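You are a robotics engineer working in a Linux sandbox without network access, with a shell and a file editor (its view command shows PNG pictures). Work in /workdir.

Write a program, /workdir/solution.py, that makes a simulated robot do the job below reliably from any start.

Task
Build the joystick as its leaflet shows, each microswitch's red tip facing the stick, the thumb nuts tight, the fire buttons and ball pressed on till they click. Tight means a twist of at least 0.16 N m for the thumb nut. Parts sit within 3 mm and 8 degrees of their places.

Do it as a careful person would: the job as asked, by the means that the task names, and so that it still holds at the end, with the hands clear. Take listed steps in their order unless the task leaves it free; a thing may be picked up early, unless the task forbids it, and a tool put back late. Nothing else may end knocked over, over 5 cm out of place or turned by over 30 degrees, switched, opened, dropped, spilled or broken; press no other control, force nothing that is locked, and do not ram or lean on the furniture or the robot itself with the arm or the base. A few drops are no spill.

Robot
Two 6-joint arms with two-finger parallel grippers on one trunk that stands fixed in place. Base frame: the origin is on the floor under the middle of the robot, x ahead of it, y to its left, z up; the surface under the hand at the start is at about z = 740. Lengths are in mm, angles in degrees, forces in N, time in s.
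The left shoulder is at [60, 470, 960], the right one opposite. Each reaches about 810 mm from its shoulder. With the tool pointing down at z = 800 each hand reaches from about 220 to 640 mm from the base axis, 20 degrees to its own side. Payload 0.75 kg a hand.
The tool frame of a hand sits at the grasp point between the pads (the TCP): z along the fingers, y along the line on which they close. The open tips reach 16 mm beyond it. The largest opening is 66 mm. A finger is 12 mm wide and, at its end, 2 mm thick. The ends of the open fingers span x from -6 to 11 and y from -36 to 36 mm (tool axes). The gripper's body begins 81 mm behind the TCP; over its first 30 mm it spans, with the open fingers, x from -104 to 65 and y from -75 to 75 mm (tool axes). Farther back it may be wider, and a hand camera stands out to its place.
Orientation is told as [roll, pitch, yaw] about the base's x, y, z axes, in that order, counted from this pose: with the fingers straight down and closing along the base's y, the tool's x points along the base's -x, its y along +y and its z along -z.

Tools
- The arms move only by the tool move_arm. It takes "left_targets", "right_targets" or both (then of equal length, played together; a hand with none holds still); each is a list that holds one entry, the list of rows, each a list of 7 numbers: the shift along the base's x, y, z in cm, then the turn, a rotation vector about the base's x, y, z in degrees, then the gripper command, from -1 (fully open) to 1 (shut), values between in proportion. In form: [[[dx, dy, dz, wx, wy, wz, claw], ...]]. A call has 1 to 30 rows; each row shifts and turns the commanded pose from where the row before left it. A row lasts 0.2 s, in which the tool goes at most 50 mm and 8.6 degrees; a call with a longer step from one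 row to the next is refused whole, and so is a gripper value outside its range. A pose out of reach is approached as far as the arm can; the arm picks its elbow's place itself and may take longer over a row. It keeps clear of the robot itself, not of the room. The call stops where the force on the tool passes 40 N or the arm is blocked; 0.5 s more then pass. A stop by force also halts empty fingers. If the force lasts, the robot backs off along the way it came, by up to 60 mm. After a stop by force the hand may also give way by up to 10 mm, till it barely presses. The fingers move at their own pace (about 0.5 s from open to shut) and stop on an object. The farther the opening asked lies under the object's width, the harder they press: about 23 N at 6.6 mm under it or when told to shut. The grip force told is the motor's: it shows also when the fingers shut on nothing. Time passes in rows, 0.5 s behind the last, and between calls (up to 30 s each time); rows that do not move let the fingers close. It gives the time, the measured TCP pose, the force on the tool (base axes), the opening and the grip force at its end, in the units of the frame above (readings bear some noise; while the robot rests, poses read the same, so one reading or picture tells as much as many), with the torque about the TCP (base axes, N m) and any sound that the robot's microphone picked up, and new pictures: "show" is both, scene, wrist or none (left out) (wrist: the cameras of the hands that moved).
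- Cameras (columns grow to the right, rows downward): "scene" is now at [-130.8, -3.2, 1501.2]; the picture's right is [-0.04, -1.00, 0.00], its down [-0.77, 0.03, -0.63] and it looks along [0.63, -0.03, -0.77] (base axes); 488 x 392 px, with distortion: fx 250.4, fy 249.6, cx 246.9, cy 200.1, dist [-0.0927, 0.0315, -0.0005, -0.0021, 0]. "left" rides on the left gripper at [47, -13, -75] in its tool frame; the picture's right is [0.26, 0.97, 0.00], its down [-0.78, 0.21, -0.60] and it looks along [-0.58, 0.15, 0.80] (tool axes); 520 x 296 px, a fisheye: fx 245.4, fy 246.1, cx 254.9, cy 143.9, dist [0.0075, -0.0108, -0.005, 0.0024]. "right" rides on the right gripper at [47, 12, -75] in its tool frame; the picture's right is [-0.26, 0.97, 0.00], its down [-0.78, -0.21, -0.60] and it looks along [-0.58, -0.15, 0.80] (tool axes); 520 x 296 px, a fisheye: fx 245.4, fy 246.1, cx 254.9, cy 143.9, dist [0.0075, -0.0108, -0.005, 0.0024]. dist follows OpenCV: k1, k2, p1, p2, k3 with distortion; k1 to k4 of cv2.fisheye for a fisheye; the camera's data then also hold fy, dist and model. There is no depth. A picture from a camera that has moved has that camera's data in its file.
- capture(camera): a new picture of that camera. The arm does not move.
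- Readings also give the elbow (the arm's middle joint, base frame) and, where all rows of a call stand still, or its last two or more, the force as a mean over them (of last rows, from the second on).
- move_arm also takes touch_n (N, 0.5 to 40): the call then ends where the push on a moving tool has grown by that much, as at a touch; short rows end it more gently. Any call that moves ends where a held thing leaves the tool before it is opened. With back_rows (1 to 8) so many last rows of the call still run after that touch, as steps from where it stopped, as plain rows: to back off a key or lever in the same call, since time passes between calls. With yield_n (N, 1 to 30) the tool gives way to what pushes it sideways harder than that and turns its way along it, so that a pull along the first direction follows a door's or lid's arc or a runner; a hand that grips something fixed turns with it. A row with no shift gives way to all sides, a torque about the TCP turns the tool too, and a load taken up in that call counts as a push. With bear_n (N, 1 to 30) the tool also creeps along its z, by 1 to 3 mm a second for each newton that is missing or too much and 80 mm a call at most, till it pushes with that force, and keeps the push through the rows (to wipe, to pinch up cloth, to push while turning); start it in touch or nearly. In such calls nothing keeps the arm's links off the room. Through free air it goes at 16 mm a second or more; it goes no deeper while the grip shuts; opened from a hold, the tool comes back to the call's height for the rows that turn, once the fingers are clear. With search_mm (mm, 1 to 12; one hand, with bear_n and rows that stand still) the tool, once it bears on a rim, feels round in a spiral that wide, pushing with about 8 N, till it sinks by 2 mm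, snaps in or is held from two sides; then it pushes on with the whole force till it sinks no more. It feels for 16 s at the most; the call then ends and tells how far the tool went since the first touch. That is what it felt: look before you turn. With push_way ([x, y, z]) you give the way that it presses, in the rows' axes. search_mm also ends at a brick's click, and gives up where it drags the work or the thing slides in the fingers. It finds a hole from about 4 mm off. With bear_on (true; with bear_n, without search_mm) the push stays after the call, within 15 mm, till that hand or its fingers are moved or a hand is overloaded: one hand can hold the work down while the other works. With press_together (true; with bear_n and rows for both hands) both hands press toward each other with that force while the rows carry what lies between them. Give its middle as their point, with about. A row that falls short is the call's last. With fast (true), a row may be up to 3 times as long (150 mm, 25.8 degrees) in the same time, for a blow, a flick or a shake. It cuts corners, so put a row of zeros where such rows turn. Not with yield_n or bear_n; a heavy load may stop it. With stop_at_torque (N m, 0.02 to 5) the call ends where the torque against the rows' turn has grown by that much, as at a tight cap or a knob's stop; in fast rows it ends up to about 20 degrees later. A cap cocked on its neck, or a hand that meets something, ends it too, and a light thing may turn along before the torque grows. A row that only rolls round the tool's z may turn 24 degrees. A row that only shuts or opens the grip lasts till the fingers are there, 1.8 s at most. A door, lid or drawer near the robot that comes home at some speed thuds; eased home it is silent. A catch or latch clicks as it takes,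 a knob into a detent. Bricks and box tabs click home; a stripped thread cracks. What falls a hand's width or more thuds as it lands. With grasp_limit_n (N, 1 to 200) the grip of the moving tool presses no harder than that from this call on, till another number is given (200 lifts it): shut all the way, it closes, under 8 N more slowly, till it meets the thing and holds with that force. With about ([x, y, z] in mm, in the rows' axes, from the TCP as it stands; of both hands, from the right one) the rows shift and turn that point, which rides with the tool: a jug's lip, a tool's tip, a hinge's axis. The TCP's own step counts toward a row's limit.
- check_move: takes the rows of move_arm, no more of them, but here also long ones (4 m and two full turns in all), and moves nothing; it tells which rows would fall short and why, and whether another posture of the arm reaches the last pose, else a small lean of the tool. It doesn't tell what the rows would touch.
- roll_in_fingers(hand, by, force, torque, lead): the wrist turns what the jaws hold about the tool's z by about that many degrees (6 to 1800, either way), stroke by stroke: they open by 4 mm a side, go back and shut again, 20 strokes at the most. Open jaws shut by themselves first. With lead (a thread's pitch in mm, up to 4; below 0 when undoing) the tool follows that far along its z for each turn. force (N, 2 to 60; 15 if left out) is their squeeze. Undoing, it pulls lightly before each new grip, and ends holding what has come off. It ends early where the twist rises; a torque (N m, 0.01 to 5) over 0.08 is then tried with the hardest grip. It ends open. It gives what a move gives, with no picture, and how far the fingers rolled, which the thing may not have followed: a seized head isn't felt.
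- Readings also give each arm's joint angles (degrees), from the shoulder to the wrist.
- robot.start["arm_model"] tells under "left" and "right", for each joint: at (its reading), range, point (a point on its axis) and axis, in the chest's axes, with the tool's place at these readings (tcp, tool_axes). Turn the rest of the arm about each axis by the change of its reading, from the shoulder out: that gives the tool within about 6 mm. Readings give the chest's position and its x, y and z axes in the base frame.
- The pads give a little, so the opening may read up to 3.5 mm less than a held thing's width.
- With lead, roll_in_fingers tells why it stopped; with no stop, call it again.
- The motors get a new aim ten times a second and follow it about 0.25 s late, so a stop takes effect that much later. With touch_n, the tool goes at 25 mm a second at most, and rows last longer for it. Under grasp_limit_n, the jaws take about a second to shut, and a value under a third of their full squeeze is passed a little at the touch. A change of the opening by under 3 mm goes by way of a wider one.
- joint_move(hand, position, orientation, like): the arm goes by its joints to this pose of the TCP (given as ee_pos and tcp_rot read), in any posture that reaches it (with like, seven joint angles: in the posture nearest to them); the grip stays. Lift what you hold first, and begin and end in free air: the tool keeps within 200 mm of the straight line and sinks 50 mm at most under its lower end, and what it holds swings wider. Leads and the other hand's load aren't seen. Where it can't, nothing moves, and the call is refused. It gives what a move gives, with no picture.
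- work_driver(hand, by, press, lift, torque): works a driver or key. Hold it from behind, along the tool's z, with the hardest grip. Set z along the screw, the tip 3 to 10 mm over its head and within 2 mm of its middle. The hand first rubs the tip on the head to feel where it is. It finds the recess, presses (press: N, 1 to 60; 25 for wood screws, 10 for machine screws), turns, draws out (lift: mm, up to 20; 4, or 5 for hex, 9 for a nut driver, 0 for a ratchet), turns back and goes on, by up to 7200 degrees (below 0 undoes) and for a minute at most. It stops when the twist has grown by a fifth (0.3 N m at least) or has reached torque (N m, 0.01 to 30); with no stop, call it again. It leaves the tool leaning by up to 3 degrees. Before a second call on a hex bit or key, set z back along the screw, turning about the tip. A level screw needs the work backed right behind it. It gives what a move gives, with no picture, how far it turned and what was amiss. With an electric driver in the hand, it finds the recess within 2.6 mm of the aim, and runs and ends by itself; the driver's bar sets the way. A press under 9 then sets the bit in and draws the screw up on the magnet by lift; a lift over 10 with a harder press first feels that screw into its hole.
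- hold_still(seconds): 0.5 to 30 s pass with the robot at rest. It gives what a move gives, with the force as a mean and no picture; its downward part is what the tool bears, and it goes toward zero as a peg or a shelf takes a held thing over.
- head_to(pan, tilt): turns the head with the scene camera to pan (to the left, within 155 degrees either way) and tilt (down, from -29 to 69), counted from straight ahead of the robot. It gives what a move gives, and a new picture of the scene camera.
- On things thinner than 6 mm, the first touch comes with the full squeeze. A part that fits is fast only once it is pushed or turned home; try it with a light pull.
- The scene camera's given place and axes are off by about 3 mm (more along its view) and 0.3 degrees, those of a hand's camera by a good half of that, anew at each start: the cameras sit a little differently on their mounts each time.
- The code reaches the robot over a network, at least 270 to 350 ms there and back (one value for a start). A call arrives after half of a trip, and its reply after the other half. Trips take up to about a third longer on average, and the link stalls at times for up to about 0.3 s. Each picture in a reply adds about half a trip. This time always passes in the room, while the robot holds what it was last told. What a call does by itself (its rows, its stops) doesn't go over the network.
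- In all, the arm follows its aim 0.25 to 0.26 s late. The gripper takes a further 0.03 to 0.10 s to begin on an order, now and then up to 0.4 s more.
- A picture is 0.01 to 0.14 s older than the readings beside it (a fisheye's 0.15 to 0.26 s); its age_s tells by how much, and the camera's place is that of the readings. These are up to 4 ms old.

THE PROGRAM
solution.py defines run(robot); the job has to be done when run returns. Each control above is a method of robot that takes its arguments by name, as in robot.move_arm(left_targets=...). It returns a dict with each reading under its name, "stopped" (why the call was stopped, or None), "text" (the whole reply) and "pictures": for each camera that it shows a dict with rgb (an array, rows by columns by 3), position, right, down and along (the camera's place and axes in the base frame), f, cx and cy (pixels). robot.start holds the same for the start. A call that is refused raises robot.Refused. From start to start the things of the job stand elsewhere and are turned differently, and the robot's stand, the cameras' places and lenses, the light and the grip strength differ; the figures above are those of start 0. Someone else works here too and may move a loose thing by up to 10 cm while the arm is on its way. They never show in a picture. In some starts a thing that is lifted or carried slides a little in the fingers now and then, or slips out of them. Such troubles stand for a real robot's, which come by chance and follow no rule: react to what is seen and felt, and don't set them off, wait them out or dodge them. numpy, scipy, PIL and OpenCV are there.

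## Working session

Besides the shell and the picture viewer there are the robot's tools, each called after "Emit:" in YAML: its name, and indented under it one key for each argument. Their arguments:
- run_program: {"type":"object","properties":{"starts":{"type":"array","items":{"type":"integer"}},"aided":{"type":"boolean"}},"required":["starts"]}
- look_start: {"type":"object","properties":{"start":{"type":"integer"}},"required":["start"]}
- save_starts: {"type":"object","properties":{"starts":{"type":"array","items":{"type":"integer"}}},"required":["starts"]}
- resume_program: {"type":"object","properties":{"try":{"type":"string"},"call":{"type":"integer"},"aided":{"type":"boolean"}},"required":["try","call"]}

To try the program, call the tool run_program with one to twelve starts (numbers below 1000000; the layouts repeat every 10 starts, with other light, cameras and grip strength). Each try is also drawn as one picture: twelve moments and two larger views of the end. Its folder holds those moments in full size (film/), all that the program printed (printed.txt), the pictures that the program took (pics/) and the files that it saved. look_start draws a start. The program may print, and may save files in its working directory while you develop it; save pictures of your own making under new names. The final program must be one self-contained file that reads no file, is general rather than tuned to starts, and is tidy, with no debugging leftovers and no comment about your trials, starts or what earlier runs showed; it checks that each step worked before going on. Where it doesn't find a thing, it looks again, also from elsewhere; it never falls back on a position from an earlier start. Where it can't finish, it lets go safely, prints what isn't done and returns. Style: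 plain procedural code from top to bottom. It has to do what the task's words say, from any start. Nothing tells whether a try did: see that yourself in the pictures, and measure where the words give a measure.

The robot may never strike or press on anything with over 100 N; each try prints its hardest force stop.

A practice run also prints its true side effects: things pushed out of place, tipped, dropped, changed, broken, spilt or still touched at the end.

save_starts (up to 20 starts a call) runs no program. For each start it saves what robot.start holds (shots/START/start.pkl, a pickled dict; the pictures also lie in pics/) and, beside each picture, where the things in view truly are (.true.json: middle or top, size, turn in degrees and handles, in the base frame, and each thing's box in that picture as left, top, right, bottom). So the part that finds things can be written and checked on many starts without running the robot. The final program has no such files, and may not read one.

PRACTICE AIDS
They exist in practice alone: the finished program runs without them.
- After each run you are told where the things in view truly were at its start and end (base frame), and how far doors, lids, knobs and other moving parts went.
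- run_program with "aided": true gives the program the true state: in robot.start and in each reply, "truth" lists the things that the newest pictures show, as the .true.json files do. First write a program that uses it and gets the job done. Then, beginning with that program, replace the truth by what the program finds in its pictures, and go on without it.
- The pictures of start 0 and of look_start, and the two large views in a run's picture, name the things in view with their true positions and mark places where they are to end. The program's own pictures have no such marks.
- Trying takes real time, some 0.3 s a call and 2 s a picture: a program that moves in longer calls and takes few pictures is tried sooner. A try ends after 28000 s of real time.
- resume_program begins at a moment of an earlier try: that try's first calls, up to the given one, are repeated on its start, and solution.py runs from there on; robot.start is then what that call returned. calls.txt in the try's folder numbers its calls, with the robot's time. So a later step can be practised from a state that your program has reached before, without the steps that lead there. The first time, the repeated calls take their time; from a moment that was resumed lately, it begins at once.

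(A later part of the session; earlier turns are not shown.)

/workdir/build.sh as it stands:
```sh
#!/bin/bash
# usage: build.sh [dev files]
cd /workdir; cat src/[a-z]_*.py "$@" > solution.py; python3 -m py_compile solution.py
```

Emit:
run_program:
  starts: [70,71,72,73,74,75,76,77,78,79,80,81]
  aided: true

```text
start 70: the program crashed; ended at 800 s after 326 calls; force stops 0; side effects: none; picture: runs/050_start70/film.png
truly, at the start (base frame, mm): joystick case middle [365.0, 152.0, 765.0], turned -120.0 degrees; centring bush middle [506.0, 42.0, 746.0], turned 173.0 degrees; microswitch middle [373.0, -44.0, 745.0], turned 110.0 degrees; microswitch middle [449.0, 321.0, 745.0], turned -61.0 degrees; microswitch middle [587.0, 475.0, 745.0], turned -64.0 degrees; microswitch middle [633.0, 53.0, 745.0], turned -82.0 degrees; stick shaft middle [671.0, 302.0, 788.0], turned -79.0 degrees; gate plate middle [632.0, 294.0, 761.0], turned -79.0 degrees; joystick cover middle [618.0, -105.0, 747.0], turned -92.0 degrees; dust washer middle [436.0, -190.0, 745.0], turned -69.0 degrees; thumb nut middle [536.0, 89.0, 747.0], turned 77.0 degrees; fire button middle [675.0, 188.0, 754.0], turned -32.0 degrees; thumb nut middle [451.0, -60.0, 747.0], turned 41.0 degrees; fire button middle [583.0, 193.0, 754.0], turned 83.0 degrees; ball top middle [351.0, -150.0, 756.0], turned 14.0 degrees; parts rest middle [649.0, 298.0, 749.0], turned -79.0 degrees
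truly, at the end (base frame, mm): joystick case middle [272.0, -33.0, 765.0], turned -102.0 degrees; microswitch middle [282.0, -36.0, 765.0], turned -103.0 degrees; microswitch middle [270.0, 5.0, 765.0], turned 78.0 degrees; microswitch middle [254.0, -21.0, 765.0], turned 168.0 degrees; microswitch middle [296.0, -10.0, 765.0], turned -12.0 degrees; stick shaft middle [275.0, -16.0, 788.0], turned 108.0 degrees; gate plate middle [634.0, 294.0, 761.0], turned -79.0 degrees; joystick cover middle [618.0, -105.0, 747.0], turned -92.0 degrees; dust washer middle [436.0, -190.0, 745.0], turned -69.0 degrees; thumb nut middle [536.0, 89.0, 747.0], turned 77.0 degrees; fire button middle [675.0, 188.0, 754.0], turned -32.0 degrees; ball top middle [351.0, -150.0, 756.0], turned 14.0 degrees; four keycap middle [481.0, -480.0, 746.0], turned -85.0 degrees; five keycap middle [483.0, -427.0, 746.0], turned -65.0 degrees; plus keycap middle [483.0, -372.0, 746.0], turned -68.0 degrees; equals keycap middle [539.0, -477.0, 746.0], turned -77.0 degrees
Trying again, as the case did not come up.
Trying again, as the fingers did not get down to the shaft.
Trying again, as 'seat'.
Traceback (most recent call last):
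  File "solution.py", line 2095, in run
    raise RuntimeError('experiment ends here')
RuntimeError: experiment ends here

start 71: the program crashed; ended at 193 s after 68 calls; force stops 0; side effects: none; picture: runs/050_start71/film.png
truly, at the start (base frame, mm): joystick case middle [567.0, -64.0, 765.0], turned -91.0 degrees; centring bush middle [639.0, 96.0, 746.0], turned 145.0 degrees; microswitch middle [463.0, 126.0, 745.0], turned 128.0 degrees; microswitch middle [377.0, 292.0, 745.0], turned 54.0 degrees; microswitch middle [593.0, 326.0, 745.0], turned -151.0 degrees; microswitch middle [492.0, 202.0, 745.0], turned -105.0 degrees; stick shaft middle [683.0, 220.0, 788.0], turned -91.0 degrees; gate plate middle [643.0, 221.0, 761.0], turned -91.0 degrees; joystick cover middle [627.0, -324.0, 747.0], turned 83.0 degrees; dust washer middle [378.0, -208.0, 745.0], turned -57.0 degrees; thumb nut middle [444.0, -160.0, 747.0], turned 15.0 degrees; fire button middle [389.0, 77.0, 754.0], turned 179.0 degrees; thumb nut middle [461.0, -252.0, 747.0], turned -122.0 degrees; fire button middle [461.0, -44.0, 754.0], turned 121.0 degrees; ball top middle [298.0, -218.0, 756.0], turned 115.0 degrees; eight keycap middle [481.0, -468.0, 746.0], turned -105.0 degrees
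truly, at the end (base frame, mm): joystick case middle [567.0, -64.0, 765.0], turned -91.0 degrees; centring bush middle [639.0, 96.0, 746.0], turned 145.0 degrees; microswitch middle [463.0, 126.0, 745.0], turned 128.0 degrees; microswitch middle [377.0, 292.0, 745.0], turned 54.0 degrees; microswitch middle [593.0, 326.0, 745.0], turned -151.0 degrees; microswitch middle [492.0, 202.0, 745.0], turned -105.0 degrees; stick shaft middle [683.0, 220.0, 788.0], turned -91.0 degrees; gate plate middle [643.0, 221.0, 761.0], turned -91.0 degrees; joystick cover middle [627.0, -324.0, 747.0], turned 83.0 degrees; dust washer middle [378.0, -208.0, 745.0], turned -57.0 degrees; thumb nut middle [444.0, -160.0, 747.0], turned 15.0 degrees; fire button middle [389.0, 77.0, 754.0], turned 179.0 degrees; thumb nut middle [369.0, -281.0, 747.0], turned 104.0 degrees; fire button middle [461.0, -44.0, 754.0], turned 121.0 degrees; ball top middle [298.0, -218.0, 756.0], turned 115.0 degrees; two keycap middle [591.0, -467.0, 746.0], turned -93.0 degrees
Trying again, as there is no way to move the cover.
Trying again, as there is no way to move the cover.
Trying again, as there is no way to move the cover.
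Trying again, as there is no way to move the cover.
Traceback (most recent call last):
  File "solution.py", line 2095, in run
    raise RuntimeError('experiment ends here')
RuntimeError: experiment ends here

start 72: the program crashed; ended at 746 s after 302 calls; force stops 0; side effects: none; picture: runs/050_start72/film.png
truly, at the start (base frame, mm): joystick case middle [560.0, 75.0, 765.0], turned 23.0 degrees; centring bush middle [422.0, 282.0, 746.0], turned 36.0 degrees; microswitch middle [461.0, 333.0, 745.0], turned -172.0 degrees; microswitch middle [387.0, 92.0, 745.0], turned -117.0 degrees; microswitch middle [352.0, 242.0, 745.0], turned 157.0 degrees; microswitch middle [407.0, 156.0, 745.0], turned -99.0 degrees; stick shaft middle [648.0, 252.0, 788.0], turned -83.0 degrees; gate plate middle [609.0, 248.0, 761.0], turned -83.0 degrees; joystick cover middle [627.0, -195.0, 747.0], turned -87.0 degrees; dust washer middle [392.0, -240.0, 745.0], turned -163.0 degrees; thumb nut middle [519.0, -49.0, 747.0], turned -155.0 degrees; fire button middle [478.0, -317.0, 754.0], turned 27.0 degrees; thumb nut middle [475.0, -145.0, 747.0], turned -168.0 degrees; fire button middle [474.0, -257.0, 754.0], turned 26.0 degrees; ball top middle [356.0, -8.0, 756.0], turned 53.0 degrees; eight keycap middle [480.0, -418.0, 746.0], turned -105.0 degrees
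truly, at the end (base frame, mm): joystick case middle [277.0, -33.0, 765.0], turned -88.0 degrees; centring bush middle [276.0, -14.0, 754.0], turned -70.0 degrees; microswitch middle [257.0, -25.0, 765.0], turned -178.0 degrees; microswitch middle [287.0, -34.0, 765.0], turned -88.0 degrees; microswitch middle [296.0, -4.0, 765.0], turned 2.0 degrees; microswitch middle [266.0, 4.0, 765.0], turned 92.0 degrees; stick shaft middle [276.0, -14.0, 788.0], turned 92.0 degrees; gate plate middle [608.0, 248.0, 761.0], turned -82.0 degrees; joystick cover middle [627.0, -195.0, 747.0], turned -87.0 degrees; dust washer middle [392.0, -240.0, 745.0], turned -163.0 degrees; thumb nut middle [519.0, -49.0, 747.0], turned -155.0 degrees; fire button middle [478.0, -317.0, 754.0], turned 27.0 degrees; thumb nut middle [475.0, -145.0, 747.0], turned -168.0 degrees; fire button middle [474.0, -257.0, 754.0], turned 26.0 degrees; ball top middle [408.0, -108.0, 756.0], turned -128.0 degrees; plus keycap middle [483.0, -472.0, 746.0], turned -68.0 degrees
Trying again, as 'seat'.
Traceback (most recent call last):
  File "solution.py", line 2095, in run
    raise RuntimeError('experiment ends here')
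RuntimeError: experiment ends here

start 73: the program crashed; ended at 720 s after 290 calls; force stops 0; side effects: none; picture: runs/050_start73/film.png
truly, at the start (base frame, mm): joystick case middle [364.0, -24.0, 765.0], turned 123.0 degrees; centring bush middle [587.0, 78.0, 746.0], turned 170.0 degrees; microswitch middle [702.0, 300.0, 745.0], turned 24.0 degrees; microswitch middle [377.0, 155.0, 745.0], turned 82.0 degrees; microswitch middle [401.0, 231.0, 745.0], turned -179.0 degrees; microswitch middle [475.0, 304.0, 745.0], turned 56.0 degrees; stick shaft middle [536.0, 191.0, 788.0], turned -65.0 degrees; gate plate middle [500.0, 174.0, 761.0], turned -65.0 degrees; joystick cover middle [653.0, -160.0, 747.0], turned -88.0 degrees; dust washer middle [519.0, 36.0, 745.0], turned 33.0 degrees; thumb nut middle [578.0, -335.0, 747.0], turned 5.0 degrees; fire button middle [447.0, -415.0, 754.0], turned -102.0 degrees; thumb nut middle [666.0, -326.0, 747.0], turned 146.0 degrees; fire button middle [516.0, -48.0, 754.0], turned 130.0 degrees; ball top middle [362.0, -205.0, 756.0], turned -72.0 degrees; parts rest middle [516.0, 181.0, 749.0], turned -65.0 degrees
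truly, at the end (base frame, mm): joystick case middle [281.0, -25.0, 765.0], turned -88.0 degrees; centring bush middle [281.0, -7.0, 754.0], turned -76.0 degrees; microswitch middle [261.0, -17.0, 765.0], turned -178.0 degrees; microswitch middle [292.0, -26.0, 765.0], turned -88.0 degrees; microswitch middle [270.0, 12.0, 765.0], turned 92.0 degrees; microswitch middle [299.0, 4.0, 765.0], turned 2.0 degrees; stick shaft middle [281.0, -7.0, 788.0], turned 168.0 degrees; gate plate middle [500.0, 174.0, 761.0], turned -65.0 degrees; joystick cover middle [653.0, -160.0, 747.0], turned -88.0 degrees; dust washer middle [519.0, 36.0, 745.0], turned 33.0 degrees; thumb nut middle [578.0, -335.0, 747.0], turned 5.0 degrees; fire button middle [447.0, -415.0, 754.0], turned -102.0 degrees; thumb nut middle [666.0, -326.0, 747.0], turned 146.0 degrees; fire button middle [516.0, -48.0, 754.0], turned 130.0 degrees; ball top middle [362.0, -205.0, 756.0], turned -72.0 degrees; eight keycap middle [480.0, -468.0, 746.0], turned -105.0 degrees
Trying again, as the switch is not where it was.
Trying again, as 'seat'.
Traceback (most recent call last):
  File "solution.py", line 2095, in run
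    raise RuntimeError('experiment ends here')
RuntimeError: experiment ends here

start 74: the program crashed; ended at 758 s after 300 calls; force stops 1, the hardest at 40 N; side effects: none; picture: runs/050_start74/film.png
truly, at the start (base frame, mm): joystick case middle [549.0, -72.0, 765.0], turned -112.0 degrees; centring bush middle [334.0, 83.0, 746.0], turned -176.0 degrees; microswitch middle [427.0, 150.0, 745.0], turned 68.0 degrees; microswitch middle [403.0, 2.0, 745.0], turned 9.0 degrees; microswitch middle [507.0, 259.0, 745.0], turned 102.0 degrees; microswitch middle [641.0, 162.0, 745.0], turned 9.0 degrees; stick shaft middle [572.0, 149.0, 788.0], turned -69.0 degrees; gate plate middle [535.0, 135.0, 761.0], turned -69.0 degrees; joystick cover middle [607.0, -359.0, 747.0], turned 79.0 degrees; dust washer middle [677.0, -187.0, 745.0], turned -141.0 degrees; thumb nut middle [408.0, -408.0, 747.0], turned 142.0 degrees; fire button middle [493.0, -294.0, 754.0], turned 4.0 degrees; thumb nut middle [431.0, 67.0, 747.0], turned 138.0 degrees; fire button middle [519.0, -214.0, 754.0], turned 140.0 degrees; ball top middle [416.0, -87.0, 756.0], turned -75.0 degrees; parts rest middle [552.0, 141.0, 749.0], turned -69.0 degrees
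truly, at the end (base frame, mm): joystick case middle [278.0, -43.0, 765.0], turned -102.0 degrees; centring bush middle [281.0, -27.0, 754.0], turned -162.0 degrees; microswitch middle [275.0, -5.0, 765.0], turned 78.0 degrees; microswitch middle [302.0, -20.0, 765.0], turned -12.0 degrees; microswitch middle [260.0, -31.0, 765.0], turned 169.0 degrees; microswitch middle [287.0, -47.0, 765.0], turned -100.0 degrees; stick shaft middle [281.0, -27.0, 788.0], turned 168.0 degrees; gate plate middle [534.0, 136.0, 761.0], turned -69.0 degrees; joystick cover middle [607.0, -359.0, 747.0], turned 79.0 degrees; dust washer middle [677.0, -187.0, 745.0], turned -141.0 degrees; thumb nut middle [408.0, -408.0, 747.0], turned 142.0 degrees; fire button middle [493.0, -294.0, 754.0], turned 4.0 degrees; thumb nut middle [431.0, 67.0, 747.0], turned 138.0 degrees; fire button middle [519.0, -214.0, 754.0], turned 140.0 degrees; ball top middle [345.0, -273.0, 756.0], turned 105.0 degrees; eight keycap middle [480.0, -518.0, 746.0], turned -105.0 degrees
Trying again, as 'seat'.
Traceback (most recent call last):
  File "solution.py", line 2095, in run
    raise RuntimeError('experiment ends here')
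RuntimeError: experiment ends here

start 75: the program crashed; ended at 649 s after 259 calls; force stops 0; side effects: none; picture: runs/050_start75/film.png
truly, at the start (base frame, mm): joystick case middle [475.0, 161.0, 765.0], turned 92.0 degrees; centring bush middle [356.0, 251.0, 746.0], turned -17.0 degrees; microswitch middle [441.0, 431.0, 745.0], turned -75.0 degrees; microswitch middle [361.0, 62.0, 745.0], turned 153.0 degrees; microswitch middle [457.0, 309.0, 745.0], turned 47.0 degrees; microswitch middle [615.0, 162.0, 745.0], turned -38.0 degrees; stick shaft middle [651.0, 290.0, 788.0], turned -108.0 degrees; gate plate middle [613.0, 302.0, 761.0], turned -108.0 degrees; joystick cover middle [599.0, -120.0, 747.0], turned -86.0 degrees; dust washer middle [337.0, -181.0, 745.0], turned 148.0 degrees; thumb nut middle [478.0, -10.0, 747.0], turned 134.0 degrees; fire button middle [578.0, 84.0, 754.0], turned 176.0 degrees; thumb nut middle [390.0, -11.0, 747.0], turned -96.0 degrees; fire button middle [585.0, 24.0, 754.0], turned -156.0 degrees; ball top middle [319.0, -50.0, 756.0], turned -117.0 degrees; parts rest middle [630.0, 297.0, 749.0], turned -108.0 degrees
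truly, at the end (base frame, mm): joystick case middle [277.0, -32.0, 765.0], turned -77.0 degrees; centring bush middle [273.0, -14.0, 754.0], turned 107.0 degrees; microswitch middle [256.0, -28.0, 765.0], turned -167.0 degrees; microswitch middle [287.0, -31.0, 765.0], turned -77.0 degrees; microswitch middle [290.0, 0.0, 765.0], turned 13.0 degrees; microswitch middle [259.0, 2.0, 765.0], turned 103.0 degrees; stick shaft middle [273.0, -14.0, 788.0], turned 73.0 degrees; gate plate middle [613.0, 303.0, 761.0], turned -108.0 degrees; joystick cover middle [599.0, -120.0, 747.0], turned -86.0 degrees; dust washer middle [337.0, -181.0, 745.0], turned 148.0 degrees; thumb nut middle [478.0, -10.0, 747.0], turned 134.0 degrees; fire button middle [578.0, 84.0, 754.0], turned 176.0 degrees; thumb nut middle [390.0, -11.0, 747.0], turned -96.0 degrees; fire button middle [585.0, 24.0, 754.0], turned -156.0 degrees; ball top middle [290.0, 146.0, 756.0], turned -14.0 degrees; five keycap middle [483.0, -476.0, 746.0], turned -65.0 degrees
Trying again, as the switch is not where it was.
Trying again, as 'seat'.
Traceback (most recent call last):
  File "solution.py", line 2095, in run
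    raise RuntimeError('experiment ends here')
RuntimeError: experiment ends here

start 76: the program crashed; ended at 752 s after 294 calls; force stops 0; side effects: none; picture: runs/050_start76/film.png
truly, at the start (base frame, mm): joystick case middle [608.0, -92.0, 765.0], turned 28.0 degrees; centring bush middle [438.0, -89.0, 746.0], turned 87.0 degrees; microswitch middle [561.0, 100.0, 745.0], turned -73.0 degrees; microswitch middle [428.0, 270.0, 745.0], turned -77.0 degrees; microswitch middle [512.0, 156.0, 745.0], turned -124.0 degrees; microswitch middle [367.0, -29.0, 745.0], turned 55.0 degrees; stick shaft middle [667.0, 123.0, 788.0], turned -93.0 degrees; gate plate middle [627.0, 125.0, 761.0], turned -93.0 degrees; joystick cover middle [620.0, -360.0, 747.0], turned 106.0 degrees; dust washer middle [406.0, -277.0, 745.0], turned -160.0 degrees; thumb nut middle [499.0, -315.0, 747.0], turned -80.0 degrees; fire button middle [404.0, -147.0, 754.0], turned 120.0 degrees; thumb nut middle [314.0, -347.0, 747.0], turned -160.0 degrees; fire button middle [495.0, -446.0, 754.0], turned 13.0 degrees; ball top middle [454.0, 34.0, 756.0], turned 158.0 degrees
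truly, at the end (base frame, mm): joystick case middle [270.0, -35.0, 765.0], turned -90.0 degrees; centring bush middle [270.0, -17.0, 754.0], turned -161.0 degrees; microswitch middle [289.0, -7.0, 765.0], turned -1.0 degrees; microswitch middle [250.0, -26.0, 765.0], turned 179.0 degrees; microswitch middle [260.0, 3.0, 765.0], turned 88.0 degrees; microswitch middle [280.0, -36.0, 765.0], turned -90.0 degrees; stick shaft middle [270.0, -17.0, 788.0], turned 134.0 degrees; joystick cover middle [620.0, -360.0, 747.0], turned 106.0 degrees; dust washer middle [406.0, -277.0, 745.0], turned -160.0 degrees; thumb nut middle [499.0, -315.0, 747.0], turned -80.0 degrees; fire button middle [311.0, -231.0, 755.0], turned -45.0 degrees; thumb nut middle [314.0, -347.0, 747.0], turned -160.0 degrees; fire button middle [495.0, -446.0, 754.0], turned 13.0 degrees; ball top middle [454.0, 34.0, 756.0], turned 158.0 degrees; eight keycap middle [481.0, -518.0, 746.0], turned -105.0 degrees; plus keycap middle [484.0, -572.0, 746.0], turned -68.0 degrees
Trying again, as the button is not where it was.
Trying again, as 'seat'.
Traceback (most recent call last):
  File "solution.py", line 2095, in run
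    raise RuntimeError('experiment ends here')
RuntimeError: experiment ends here

start 77: the program crashed; ended at 652 s after 268 calls; force stops 0; side effects: none; picture: runs/050_start77/film.png
truly, at the start (base frame, mm): joystick case middle [577.0, 145.0, 765.0], turned 173.0 degrees; centring bush middle [339.0, 157.0, 746.0], turned -175.0 degrees; microswitch middle [486.0, 415.0, 745.0], turned -98.0 degrees; microswitch middle [474.0, 262.0, 745.0], turned 101.0 degrees; microswitch middle [414.0, 303.0, 745.0], turned 86.0 degrees; microswitch middle [340.0, 358.0, 745.0], turned -131.0 degrees; stick shaft middle [657.0, 336.0, 788.0], turned -93.0 degrees; gate plate middle [617.0, 338.0, 761.0], turned -93.0 degrees; joystick cover middle [622.0, -99.0, 747.0], turned -88.0 degrees; dust washer middle [466.0, -83.0, 745.0], turned 61.0 degrees; thumb nut middle [567.0, 27.0, 747.0], turned -58.0 degrees; fire button middle [354.0, -220.0, 754.0], turned 50.0 degrees; thumb nut middle [495.0, -237.0, 747.0], turned 53.0 degrees; fire button middle [512.0, 41.0, 754.0], turned 50.0 degrees; ball top middle [415.0, -145.0, 756.0], turned -162.0 degrees; parts rest middle [635.0, 337.0, 749.0], turned -93.0 degrees
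truly, at the end (base frame, mm): joystick case middle [282.0, -33.0, 765.0], turned -89.0 degrees; centring bush middle [283.0, -15.0, 754.0], turned -59.0 degrees; microswitch middle [262.0, -25.0, 765.0], turned -179.0 degrees; microswitch middle [292.0, -35.0, 765.0], turned -89.0 degrees; microswitch middle [301.0, -5.0, 765.0], turned 1.0 degrees; microswitch middle [271.0, 4.0, 765.0], turned 91.0 degrees; stick shaft middle [283.0, -15.0, 788.0], turned 150.0 degrees; gate plate middle [616.0, 338.0, 761.0], turned -93.0 degrees; joystick cover middle [622.0, -99.0, 747.0], turned -88.0 degrees; thumb nut middle [567.0, 27.0, 747.0], turned -58.0 degrees; fire button middle [354.0, -220.0, 754.0], turned 50.0 degrees; thumb nut middle [495.0, -237.0, 747.0], turned 53.0 degrees; fire button middle [512.0, 41.0, 754.0], turned 50.0 degrees; ball top middle [415.0, -145.0, 756.0], turned -162.0 degrees; four keycap middle [481.0, -479.0, 746.0], turned -85.0 degrees; five keycap middle [483.0, -426.0, 746.0], turned -65.0 degrees
Traceback (most recent call last):
  File "solution.py", line 2095, in run
    raise RuntimeError('experiment ends here')
RuntimeError: experiment ends here

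start 78: the program crashed; ended at 714 s after 278 calls; force stops 0; side effects: none; picture: runs/050_start78/film.png
truly, at the start (base frame, mm): joystick case middle [430.0, 142.0, 765.0], turned 15.0 degrees; centring bush middle [591.0, 205.0, 746.0], turned 50.0 degrees; microswitch middle [646.0, 222.0, 745.0], turned 170.0 degrees; microswitch middle [487.0, 357.0, 745.0], turned -160.0 degrees; microswitch middle [406.0, 322.0, 745.0], turned -109.0 degrees; microswitch middle [418.0, 514.0, 745.0], turned -97.0 degrees; stick shaft middle [640.0, 347.0, 788.0], turned -56.0 degrees; gate plate middle [607.0, 324.0, 761.0], turned -56.0 degrees; joystick cover middle [594.0, -184.0, 747.0], turned -92.0 degrees; dust washer middle [449.0, -224.0, 745.0], turned -133.0 degrees; thumb nut middle [538.0, -27.0, 747.0], turned -54.0 degrees; fire button middle [403.0, -129.0, 754.0], turned 141.0 degrees; thumb nut middle [582.0, 107.0, 747.0], turned -131.0 degrees; fire button middle [375.0, 26.0, 754.0], turned 135.0 degrees; ball top middle [469.0, -141.0, 756.0], turned -98.0 degrees; parts rest middle [622.0, 334.0, 749.0], turned -56.0 degrees
truly, at the end (base frame, mm): joystick case middle [275.0, -28.0, 765.0], turned -89.0 degrees; centring bush middle [275.0, -9.0, 754.0], turned -131.0 degrees; microswitch middle [294.0, 1.0, 765.0], turned 1.0 degrees; microswitch middle [264.0, 9.0, 765.0], turned 91.0 degrees; microswitch middle [285.0, -29.0, 765.0], turned -89.0 degrees; microswitch middle [255.0, -20.0, 765.0], turned -179.0 degrees; stick shaft middle [275.0, -9.0, 788.0], turned 137.0 degrees; gate plate middle [608.0, 324.0, 761.0], turned -57.0 degrees; joystick cover middle [594.0, -184.0, 747.0], turned -92.0 degrees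; dust washer middle [449.0, -224.0, 745.0], turned -133.0 degrees; thumb nut middle [538.0, -27.0, 747.0], turned -54.0 degrees; fire button middle [403.0, -129.0, 754.0], turned 141.0 degrees; fire button middle [375.0, 26.0, 754.0], turned 135.0 degrees; ball top middle [469.0, -141.0, 756.0], turned -98.0 degrees; four keycap middle [481.0, -479.0, 746.0], turned -85.0 degrees; five keycap middle [483.0, -426.0, 746.0], turned -65.0 degrees
Trying again, as the switch is not where it was.
Trying again, as 'seat'.
Traceback (most recent call last):
  File "solution.py", line 2095, in run
    raise RuntimeError('experiment ends here')
RuntimeError: experiment ends here

start 79: the program crashed; ended at 730 s after 291 calls; force stops 0; side effects: none; picture: runs/050_start79/film.png
truly, at the start (base frame, mm): joystick case middle [582.0, 62.0, 765.0], turned 179.0 degrees; centring bush middle [490.0, -101.0, 746.0], turned 121.0 degrees; microswitch middle [579.0, 400.0, 745.0], turned 115.0 degrees; microswitch middle [410.0, 272.0, 745.0], turned 172.0 degrees; microswitch middle [439.0, 380.0, 745.0], turned -98.0 degrees; microswitch middle [360.0, 101.0, 745.0], turned 71.0 degrees; stick shaft middle [583.0, 220.0, 788.0], turned -80.0 degrees; gate plate middle [544.0, 213.0, 761.0], turned -80.0 degrees; joystick cover middle [605.0, -254.0, 747.0], turned -95.0 degrees; dust washer middle [497.0, -284.0, 745.0], turned 177.0 degrees; thumb nut middle [297.0, -46.0, 747.0], turned -29.0 degrees; fire button middle [474.0, -171.0, 754.0], turned 67.0 degrees; thumb nut middle [391.0, -287.0, 747.0], turned 106.0 degrees; fire button middle [655.0, -53.0, 754.0], turned 93.0 degrees; ball top middle [432.0, -47.0, 756.0], turned 38.0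 degrees; parts rest middle [562.0, 216.0, 749.0], turned -80.0 degrees
truly, at the end (base frame, mm): joystick case middle [285.0, -32.0, 765.0], turned -90.0 degrees; centring bush middle [286.0, -14.0, 754.0], turned -29.0 degrees; microswitch middle [305.0, -4.0, 765.0], turned 0.0 degrees; microswitch middle [275.0, 6.0, 765.0], turned 90.0 degrees; microswitch middle [265.0, -24.0, 765.0], turned 180.0 degrees; microswitch middle [295.0, -34.0, 765.0], turned -90.0 degrees; stick shaft middle [286.0, -14.0, 788.0], turned 149.0 degrees; gate plate middle [543.0, 214.0, 761.0], turned -79.0 degrees; joystick cover middle [605.0, -254.0, 747.0], turned -95.0 degrees; dust washer middle [497.0, -284.0, 745.0], turned 177.0 degrees; thumb nut middle [425.0, -118.0, 747.0], turned 151.0 degrees; fire button middle [474.0, -171.0, 754.0], turned 67.0 degrees; thumb nut middle [391.0, -287.0, 747.0], turned 106.0 degrees; fire button middle [655.0, -53.0, 754.0], turned 93.0 degrees; ball top middle [432.0, -47.0, 756.0], turned 38.0 degrees; plus keycap middle [483.0, -472.0, 746.0], turned -68.0 degrees
Trying again, as the switch is not where it was.
Trying again, as 'seat'.
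Traceback (most recent call last):
  File "solution.py", line 2095, in run
    raise RuntimeError('experiment ends here')
RuntimeError: experiment ends here

start 80: the program crashed; ended at 678 s after 272 calls; force stops 0; side effects: none; picture: runs/050_start80/film.png
truly, at the start (base frame, mm): joystick case middle [365.0, 152.0, 765.0], turned -120.0 degrees; microswitch middle [373.0, -44.0, 745.0], turned 110.0 degrees; microswitch middle [449.0, 321.0, 745.0], turned -61.0 degrees; microswitch middle [633.0, 53.0, 745.0], turned -82.0 degrees; stick shaft middle [671.0, 302.0, 788.0], turned -79.0 degrees; gate plate middle [632.0, 294.0, 761.0], turned -79.0 degrees; joystick cover middle [618.0, -105.0, 747.0], turned -92.0 degrees; dust washer middle [436.0, -190.0, 745.0], turned -69.0 degrees; fire button middle [675.0, 188.0, 754.0], turned -32.0 degrees; thumb nut middle [451.0, -60.0, 747.0], turned 41.0 degrees; fire button middle [583.0, 193.0, 754.0], turned 83.0 degrees; ball top middle [351.0, -150.0, 756.0], turned 14.0 degrees; eight keycap middle [480.0, -318.0, 746.0], turned -105.0 degrees; seven keycap middle [535.0, -318.0, 746.0], turned -114.0 degrees; plus keycap middle [483.0, -372.0, 746.0], turned -68.0 degrees; two keycap middle [591.0, -317.0, 746.0], turned -93.0 degrees
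truly, at the end (base frame, mm): joystick case middle [274.0, 17.0, 765.0], turned 79.0 degrees; centring bush middle [271.0, -1.0, 754.0], turned -44.0 degrees; microswitch middle [264.0, 20.0, 765.0], turned 79.0 degrees; microswitch middle [277.0, -22.0, 765.0], turned -101.0 degrees; microswitch middle [292.0, 5.0, 765.0], turned -11.0 degrees; microswitch middle [250.0, -7.0, 765.0], turned 170.0 degrees; stick shaft middle [271.0, 0.0, 788.0], turned 168.0 degrees; gate plate middle [631.0, 295.0, 761.0], turned -79.0 degrees; joystick cover middle [618.0, -105.0, 747.0], turned -92.0 degrees; dust washer middle [436.0, -190.0, 745.0], turned -69.0 degrees; fire button middle [675.0, 188.0, 754.0], turned -32.0 degrees; thumb nut middle [451.0, -60.0, 747.0], turned 41.0 degrees; ball top middle [351.0, -150.0, 756.0], turned 14.0 degrees; four keycap middle [481.0, -480.0, 746.0], turned -85.0 degrees; five keycap middle [483.0, -427.0, 746.0], turned -65.0 degrees; equals keycap middle [539.0, -477.0, 746.0], turned -77.0 degrees
Traceback (most recent call last):
  File "solution.py", line 2095, in run
    raise RuntimeError('experiment ends here')
RuntimeError: experiment ends here

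start 81: the program crashed; ended at 784 s after 321 calls; force stops 0; side effects: none; picture: runs/050_start81/film.png
truly, at the start (base frame, mm): joystick case middle [567.0, -64.0, 765.0], turned -91.0 degrees; centring bush middle [639.0, 96.0, 746.0], turned 145.0 degrees; microswitch middle [463.0, 126.0, 745.0], turned 128.0 degrees; microswitch middle [377.0, 292.0, 745.0], turned 54.0 degrees; microswitch middle [593.0, 326.0, 745.0], turned -151.0 degrees; microswitch middle [492.0, 202.0, 745.0], turned -105.0 degrees; stick shaft middle [683.0, 220.0, 788.0], turned -91.0 degrees; gate plate middle [643.0, 220.0, 761.0], turned -91.0 degrees; joystick cover middle [626.0, -324.0, 747.0], turned 83.0 degrees; dust washer middle [378.0, -209.0, 745.0], turned -57.0 degrees; thumb nut middle [444.0, -160.0, 747.0], turned 15.0 degrees; fire button middle [389.0, 77.0, 754.0], turned 179.0 degrees; thumb nut middle [461.0, -253.0, 747.0], turned -122.0 degrees; fire button middle [461.0, -44.0, 754.0], turned 121.0 degrees; ball top middle [298.0, -218.0, 756.0], turned 115.0 degrees; parts rest middle [661.0, 220.0, 749.0], turned -91.0 degrees
truly, at the end (base frame, mm): joystick case middle [281.0, -28.0, 765.0], turned -88.0 degrees; microswitch middle [291.0, -30.0, 765.0], turned -88.0 degrees; microswitch middle [299.0, 1.0, 765.0], turned 2.0 degrees; microswitch middle [261.0, -21.0, 765.0], turned -178.0 degrees; microswitch middle [269.0, 8.0, 765.0], turned 92.0 degrees; stick shaft middle [280.0, -12.0, 788.0], turned 94.0 degrees; joystick cover middle [626.0, -324.0, 747.0], turned 83.0 degrees; dust washer middle [378.0, -209.0, 745.0], turned -57.0 degrees; thumb nut middle [413.0, -282.0, 747.0], turned -165.0 degrees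; fire button middle [389.0, 77.0, 754.0], turned 179.0 degrees; thumb nut middle [461.0, -253.0, 747.0], turned -122.0 degrees; fire button middle [309.0, -298.0, 755.0], turned -73.0 degrees; ball top middle [298.0, -218.0, 756.0], turned 115.0 degrees; eight keycap middle [480.0, -468.0, 746.0], turned -105.0 degrees; plus keycap middle [483.0, -522.0, 746.0], turned -68.0 degrees; five keycap middle [483.0, -577.0, 746.0], turned -65.0 degrees
Trying again, as 'seat'.
Traceback (most recent call last):
  File "solution.py", line 2095, in run
    raise RuntimeError('experiment ends here')
RuntimeError: experiment ends here
```

```bash
cd /workdir; ./build.sh; for d in runs/050_*; do echo "== $d"; grep -E "MISSED|PIVOT|HELD|TROUBLE|ENTER shaft|DONE shaft|TIPPED|TAMP|TAKE BACK" $d/log.txt | sed -E 's/^\[[0-9 ]+\] //; s/HELD p[0-9]+ shaft //; s/foot .*\], [-0-9.]+, ([0-9]+)\)\]/true \1/; s/ENTER shaft.*/ENTER/' | cut -c1-90 | tr '\n' ';' | cut -c1-600; echo; done
```

```text
== runs/050_start70
TROUBLE the case did not come up @ grip < take < bring_case < get_ready < persist;TROUBLE the fingers did not get down to the shaft @ take < fetch < build_in < persist;tilt 0.59 true 0;PIVOT 0.00;tilt 0.44 true 1;TROUBLE 'seat' @ <lambda> < enter < put_in < build_in < persist;PIVOT 0.00;tilt 0.19 true 1;ENTER;PIVOT 0.00;tilt 0.44 true 1;DONE shaft;

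== runs/050_start71
TROUBLE there is no way to move the cover @ shift < clear_away < bring_case < get_ready < ;TROUBLE there is no way to move the cover @ shift < clear_away < bring_case < get_ready < ;TROUBLE there is no way to move the cover @ shift < clear_away < bring_case < get_ready < ;TROUBLE there is no way to move the cover @ shift < clear_away < bring_case < get_ready < ;

== runs/050_start72
tilt 0.30 true 0;PIVOT 0.00;tilt 0.78 true 1;TROUBLE 'seat' @ <lambda> < enter < put_in < build_in < persist;PIVOT 0.00;tilt 0.15 true 0;ENTER;PIVOT 0.00;tilt 0.55 true 1;DONE shaft;

== runs/050_start73
TAMP;TROUBLE the switch is not where it was @ take < fetch < build_in < persist;tilt 0.40 true 0;PIVOT 0.00;tilt 0.63 true 0;TROUBLE 'seat' @ <lambda> < enter < put_in < build_in < persist;PIVOT -1.50;tilt 0.58 true 0;ENTER;PIVOT 0.00;tilt 0.13 true 0;DONE shaft;

== runs/050_start74
tilt 0.67 true 0;PIVOT 0.00;tilt 0.78 true 1;TROUBLE 'seat' @ <lambda> < enter < put_in < build_in < persist;PIVOT 0.00;tilt 0.49 true 1;ENTER;PIVOT 0.00;tilt 1.37 true 2;DONE shaft;

== runs/050_start75
TAMP;TROUBLE the switch is not where it was @ take < shift < fetch < build_in < persist;tilt 0.28 true 0;PIVOT 0.00;tilt 0.76 true 1;TROUBLE 'seat' @ <lambda> < enter < put_in < build_in < persist;PIVOT 0.00;tilt 0.29 true 0;ENTER;PIVOT 0.00;tilt 0.38 true 0;DONE shaft;

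== runs/050_start76
TROUBLE the button is not where it was @ take < shift < clear_away < bring_case < get_read;tilt 0.62 true 0;PIVOT 0.00;tilt 1.46 true 1;TROUBLE 'seat' @ <lambda> < enter < put_in < build_in < persist;PIVOT 0.00;tilt 2.93 true 1;ENTER;PIVOT 0.00;tilt 2.35 true 2;PIVOT 0.00;tilt 1.00 true 0;DONE shaft;

== runs/050_start77
TAMP;tilt 0.33 true 1;ENTER;PIVOT 0.00;tilt 0.76 true 1;DONE shaft;

== runs/050_start78
TROUBLE the switch is not where it was @ take < fetch < build_in < persist;tilt 0.55 true 1;PIVOT 0.00;tilt 0.40 true 1;TROUBLE 'seat' @ <lambda> < enter < put_in < build_in < persist;PIVOT 0.00;tilt 0.16 true 2;ENTER;PIVOT 0.00;tilt 0.72 true 1;DONE shaft;

== runs/050_start79
TROUBLE the switch is not where it was @ take < fetch < build_in < persist;tilt 0.73 true 0;PIVOT 0.00;tilt 0.43 true 1;TROUBLE 'seat' @ <lambda> < enter < put_in < build_in < persist;PIVOT -1.00;tilt 0.85 true 1;ENTER;PIVOT 0.00;tilt 0.98 true 1;DONE shaft;

== runs/050_start80
tilt 1.09 true 3;ENTER;PIVOT 0.00;tilt 0.48 true 4;DONE shaft;

== runs/050_start81
tilt 0.34 true 0;PIVOT 0.00;tilt 0.63 true 1;TROUBLE 'seat' @ <lambda> < enter < put_in < build_in < persist;PIVOT 0.00;tilt 0.59 true 1;ENTER;PIVOT 0.00;tilt 0.24 true 1;DONE shaft;
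```

```bash
cd /workdir && grep -v "  fit " runs/050_start71/log.txt | cut -c1-220 | head -70; cat src/i_setup.py
```

```text
[11 21]   CALL head_to {'pan': 0, 'tilt': 52}  |  
[11 21] SURVEY
[14 29]  offset right [-0.  -0.5  0.6  2.1  2.1  3.1] [553.2 -57.3 739.9   0.1 -89.1]
[14 29]  examine right case [553.6 -64.  740.    0.   88.5] [553.2 -57.3 740.    0.  -89.1] [([567.0, -64.0, 765.0], -91.0, 0)]
[16 40]  offset right [-0.  -0.4  0.4  2.7  2.3  2.8] [551.2 -54.6 740.1   0.3 -89.1]
[16 40]  examine right case [553.2 -57.3 740.    0.  -89.1] [551.2 -54.6 740.    0.  -89.1] [([567.0, -64.0, 765.0], -91.0, 0)]
[18 47]  offset right [ 0.  -0.4  0.4  2.6  2.1  2.9] [552.3 -54.6 739.8   0.2 -89.1]
[18 47]  examine right case [551.2 -54.6 740.    0.  -89.1] [552.3 -54.6 740.    0.  -89.1] [([567.0, -64.0, 765.0], -91.0, 0)]
[21 60]  examine left case [552.3 -54.6 740.    0.  -89.1] None [([567.0, -64.0, 765.0], -91.0, 0)]
[23 67]  offset left [-2.7  0.4 -0.5  5.7 -1.6 -0. ] [565.3 -68.1 740.1   0.2 -91. ]
[23 67]  examine left case [552.3 -54.6 740.    0.  -89.1] [565.3 -68.1 740.    0.  -91. ] [([567.0, -64.0, 765.0], -91.0, 0)]
[25 74]  offset left [-2.8  0.7 -0.9  6.  -1.8 -0. ] [566.8 -69.3 739.9   0.2 -91.4]
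[25 74]  examine left case [565.3 -68.1 740.    0.  -91. ] [566.8 -69.3 740.    0.  -91.4] [([567.0, -64.0, 765.0], -91.0, 0)]
[25 74] SURVEY
[29 87]  examine left gate [636.5 218.6 758.    0.   90. ] [648.6 213.7 758.    0.  -91.6] [([643.0, 221.0, 761.0], -91.0, 0)]
[29 87] SURVEY
[33 98]  examine right nut [ 454.4 -253.   740.     0.   135. ] [ 459.3 -256.4  740.     0.   135.2] [([461.0, -252.0, 747.0], -122.0, 0)]
[33 98] TAKE right nut cost 7.2 tilt 0 at [ 459.3 -256.4  740.     0.   135.2] q [  28.  -41.   83.   -0.   48. -107.] to [ 365. -285.  740.    0.    0.]
[36 106]   settle [0.4 0.3 0.1] -> [0.4 0.3 0.1] 0
[37 108]   settle [0.4 0.2 0.4] -> [0.4 0.2 0.4] 0
[39 112]  taken, width 22.50 force [-0.5, -0.3, -7.4]
[39 112] LAY [ 365. -285.  740.    0.    0.]
[44 125]   let go to 36.00 36.80
[44 125] CASE False [566.8 -69.3 740.    0.  -91.4] [([567.0, -64.0, 765.0], -91.0, 0)]
[44 125] CHECKPOINT case_44
[44 125] SURVEY
[48 134]  examine right cover [ 615.  -341.5  740.     0.   180. ] [ 620.1 -348.9  740.     0.    82.9] [([627.0, -324.0, 747.0], 83.0, 0)]
[48 134] TROUBLE there is no way to move the cover @ shift < clear_away < bring_case < get_ready < persist
[48 134] SURVEY
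[50 142] SURVEY
[53 149]  examine right cover [ 615.  -341.5  740.     0.   180. ] [ 620.2 -348.8  740.     0.    82.9] [([627.0, -324.0, 747.0], 83.0, 0)]
[53 149] TROUBLE there is no way to move the cover @ shift < clear_away < bring_case < get_ready < persist
[53 149] SURVEY
[55 158] SURVEY
[58 165]  examine right cover [ 615.  -341.5  740.     0.   180. ] [ 620.4 -348.9  740.     0.    82.9] [([627.0, -324.0, 747.0], 83.0, 0)]
[58 165] TROUBLE there is no way to move the cover @ shift < clear_away < bring_case < get_ready < persist
[58 165] SURVEY
[60 172] SURVEY
[63 178]  examine right cover [ 615.  -341.5  740.     0.   180. ] [ 620.3 -349.   740.     0.    82.9] [([627.0, -324.0, 747.0], 83.0, 0)]
[63 178] TROUBLE there is no way to move the cover @ shift < clear_away < bring_case < get_ready < persist
[63 178] SURVEY
[65 185] SURVEY
[68 192]  examine right cover [ 615.  -341.5  740.     0.   180. ] [ 620.3 -348.5  740.     0.    83. ] [([627.0, -324.0, 747.0], 83.0, 0)]
[68 192] Traceback (most recent call last):
  File "solution.py", line 2091, in run
    wake_up(robot); persist(get_ready)
                    ~~~~~~~^^^^^^^^^^^
  File "solution.py", line 1951, in persist
    raise trouble or Trouble("a step does not come to an end")
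  File "solution.py", line 1945, in persist
    if action(*arguments):
       ~~~~~~^^^^^^^^^^^^
  File "solution.py", line 2017, in g
    r = f(*a, **k)
  File "solution.py", line 1491, in get_ready
    if not bring_case():
           ~~~~~~~~~~^^
  File "solution.py", line 1481, in bring_case
    clear_away(on_the_way, [*poses, stations[best]])
    ~~~~~~~~~~^^^^^^^^^^^^^^^^^^^^^^^^^^^^^^^^^^^^^^
  File "solution.py", line 1423, in clear_away
    shift(kind, T, reserved, depth)
    ~~~~~^^^^^^^^^^^^^^^^^^^^^^^^^^
  File "solution.py", line 1407, in shift
    raise Trouble(f"there is no way to move the {kind}")
<run_path>.Trouble: there is no way to move the cover

[68 192] END []
# ------------------------------------------------------------------------------------- getting ready

def wake_up(robot):
    """Learn the arms, and where the cameras truly sit on the hands."""
    now.update({"robot": robot, "reply": robot.start, "case moves": 0, "clicks": 0, "shunned": [], "lifting range": LIFTING_RANGE,
                "gate taken": False, "shaft taken": False, "unchecked": None})
    for hand in HANDS:
        set_up_arm(hand)
        develop(hand)
    read_table()
    for hand in HANDS:
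        travel(hand, solve(hand, flat(340, 230 * arms[hand]["side"], 890) @ FINGERS_DOWN))
        wide = snap(hand)
        set_fingers(hand, 26)
        fit_mount(hand, [wide, snap(hand)])
        park(hand)
    call("head_to", pan=0, tilt=52)


def get_bearings():
    """Map the table, and find the case and the parts rest anew if they are not where they were."""
    survey()
    if "case" not in known:
        now["case moves"] += 1
        known["case"] = find("case")
        if not sightings[1:]:
            nearest = nearest_hand(known["case"])
            study_case(nearest, (60, -60))
            study_case(OTHER[nearest], (70, -70, 0))
        survey()
    if "rest" not in known and not now["gate taken"]:
        find("gate")
        survey()
    if "case" not in known:
        raise Trouble("the case is not where it was")


def clutter_near(poses, margin, solids=FOOTPRINT):
    """The clutter that lies within a margin of the case, or of other solids, at any of these poses."""
    cells = np.c_[np.argwhere(now["clutter"]) * now["view"]["cell"] + now["view"]["corner"], np.full(now["clutter"].sum(), TABLE + 5)]
    cells = cells[np.linalg.norm(cells - poses[0][:3, 3], axis=1) < 350]
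    cells = cells[np.min([distance(solids, apply(inv(T), cells)) for T in poses], 0) < margin]
    return cells[:, :2] if len(cells) > 20 else cells[:0, :2]


def shift(kind, T, reserved=(), depth=0):
    """Stand a part on a free place, or else move a neighbour that is in the hand's way. Gives the part's pose.
    A fallen part that the hand cannot stand up is first laid where it can."""
    places, costs = free_places(kind, free_seats(kind), reserved)
    plan = plan_move(kind, T, places, costs)
    if has_fallen(T) and not np.isfinite(plan["cost"]):
        places, way = places @ inv(flat(*T[:2, 3], TABLE)) @ T, HOLDS[kind][-1]
        grips, _, _, leans = pick_options("right", kind, T, way)
        poses = places[:, None] @ grips[np.isin(leans, (40, 52))]
        next_grip = [pose_costs(hand, poses, way["opening"], 15, 6, kind, costs[:, None]) for hand in HANDS]
        plan = plan_move(kind, T, places, np.min(next_grip, (0, 2)))
    if np.isfinite(plan["cost"]):
        take(plan)
        lay_down(plan["hand"], plan["to"])
        return plan["to"]
    back = unit(arms[nearest_hand(T)]["shoulder"][:2] - T[:2, 3])
    for margin in (35, 55, 80):
        cells = clutter_near([flat(*length * back) @ T for length in (20, 50, 80)], margin, SOLIDS["bush"])
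        if len(cells) and depth < 2:
            survey()
            clear_away(cells, [T, *reserved], depth + 1)
            return T
    now["shunned"].append(T[:2, 3])
    raise Trouble(f"there is no way to move the {kind}")


def clear_away(cells, reserved, depth=0):
    """Move the part that lies on some cells of the map to a free place."""
    def doubt(pair):
        blob, kind = pair
        away = np.linalg.norm(cells - blob["at"], axis=1).min()
        return unlikeness(kind, blob) + (max(away - 110, 0) + 8 if kind == "cover" else away)

    kinds = [kind for kind in LOOKS if kind not in ("case", "gate") and len(free_seats(kind))]
    for blob, kind in sorted(itertools.product(now["blobs"], kinds), key=doubt)[:3]:
        for guess in candidates(kind, now["scene"], [blob], blob["at"]):
            T = examine(nearest_hand(guess), kind, guess)
            if T is not None:
                explain(apply(T, HULL[kind]))
                shift(kind, T, reserved, depth)
                return
    raise Trouble("something unknown lies in the way")


def drags():
    """Straight ways over the table that bring the case nearer to a shoulder, so that it can be lifted: cost, hand and poses."""
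    for hand, angle in itertools.product(HANDS, range(0, 360, 10)):
        poses = [flat(*length * spin(2, angle)[:2, 0]) @ known["case"] for length in range(0, 200, 12)]
        ends = [i for i, T in enumerate(poses) if reach_to(hand, T) < min(now["lifting range"], reach_to(hand, poses[0]) - 10) - 35]
        if ends:
            poses = poses[:ends[0] + 1]
            things = bodies("case") + [(KEEP_OUT, np.eye(4))]
            room = min(distance(solids, apply(inv(at) @ T, HULL["case"])).min() for solids, at in things for T in poses[1:])
            cells = len(clutter_near(poses, 8))
            yield len(poses) / 6 + (cells > 0) * 3 + cells / 120 + 50 * (room < 8), hand, poses


def plan_drag(cost, hand, poses):
    """The best grip for dragging the case through poses."""
    way = HOLDS["case"][0]
    grips, turned, costs, _ = pick_options(hand, "case", poses[0], way)
    best = np.argsort(costs)[:40]
    total = pose_costs(hand, np.array(poses)[:, None] @ grips[best], way["opening"], 10, 3, "case", costs[best]).max(0)
    i = best[total.argmin()]
    return dict(cost=cost + total.min() / 3, hand=hand, kind="case", way=way, at=turned[i], grip=grips[i], poses=poses)


def drag_case(plan):
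    hand = plan["hand"]
    take(plan, lift=0)
    glide(hand, flat(*(plan["poses"][-1] - known.pop("case"))[:2, 3], 1) @ tool(hand), pace=0.12, free=False)
    let_go(hand, plan["way"]["opening"], 45)


def bring_case():
    """One move toward having the case where both hands reach it: clear its way, drag it or carry it. Tells whether it is there."""
    get_bearings()
    stations, costs = (np.array(column) for column in zip(*STATIONS))
    if min(max(norm((T - known["case"])[:2, 3]), abs(wrap(yaw_of(T) - yaw_of(known["case"])))) for T in stations) < (45 if built else 11):
        return True
    in_the_way = [clutter_near([T], 36) for T in stations]
    costs = costs + [4 * (len(cells) > 0) + len(cells) / 120 for cells in in_the_way]
    best, free = costs.argmin(), np.array([len(cells) == 0 for cells in in_the_way])
    lifters = [hand for hand in HANDS if reach_to(hand, known["case"]) < now["lifting range"]]
    plan = plan_move("case", known["case"], stations[free], costs[free], lifters, now["lifting range"])
    if free[best] and np.isfinite(plan["cost"]):
        take(plan)
        lay_down(plan["hand"], plan["to"])
        known["case"] = plan["to"]
        now["case moves"] += 1
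        return False
    drag = min((plan_drag(*way) for way in sorted(drags(), key=lambda way: way[0])[:8]), key=lambda plan: plan["cost"])
    poses = drag["poses"]
    on_the_way = clutter_near(poses, 8 if np.isfinite(drag["cost"]) else 70)
    if not free[best]:
        clear_away(in_the_way[best], [stations[best], *poses * (reach_to(drag["hand"], poses[0]) > now["lifting range"] - 55)])
    elif len(on_the_way):
        clear_away(on_the_way, [*poses, stations[best]])
    elif np.isfinite(drag["cost"]):
        drag_case(drag)
    else:
        raise Trouble("there is no way to move the case")
    return False


def get_ready():
    """Have the case where both hands reach it, and calibrate them there."""
    if not bring_case():
        return False
    for hand in HANDS:
        study_case(hand, (-90, 0, 90, 160))
    return True
```

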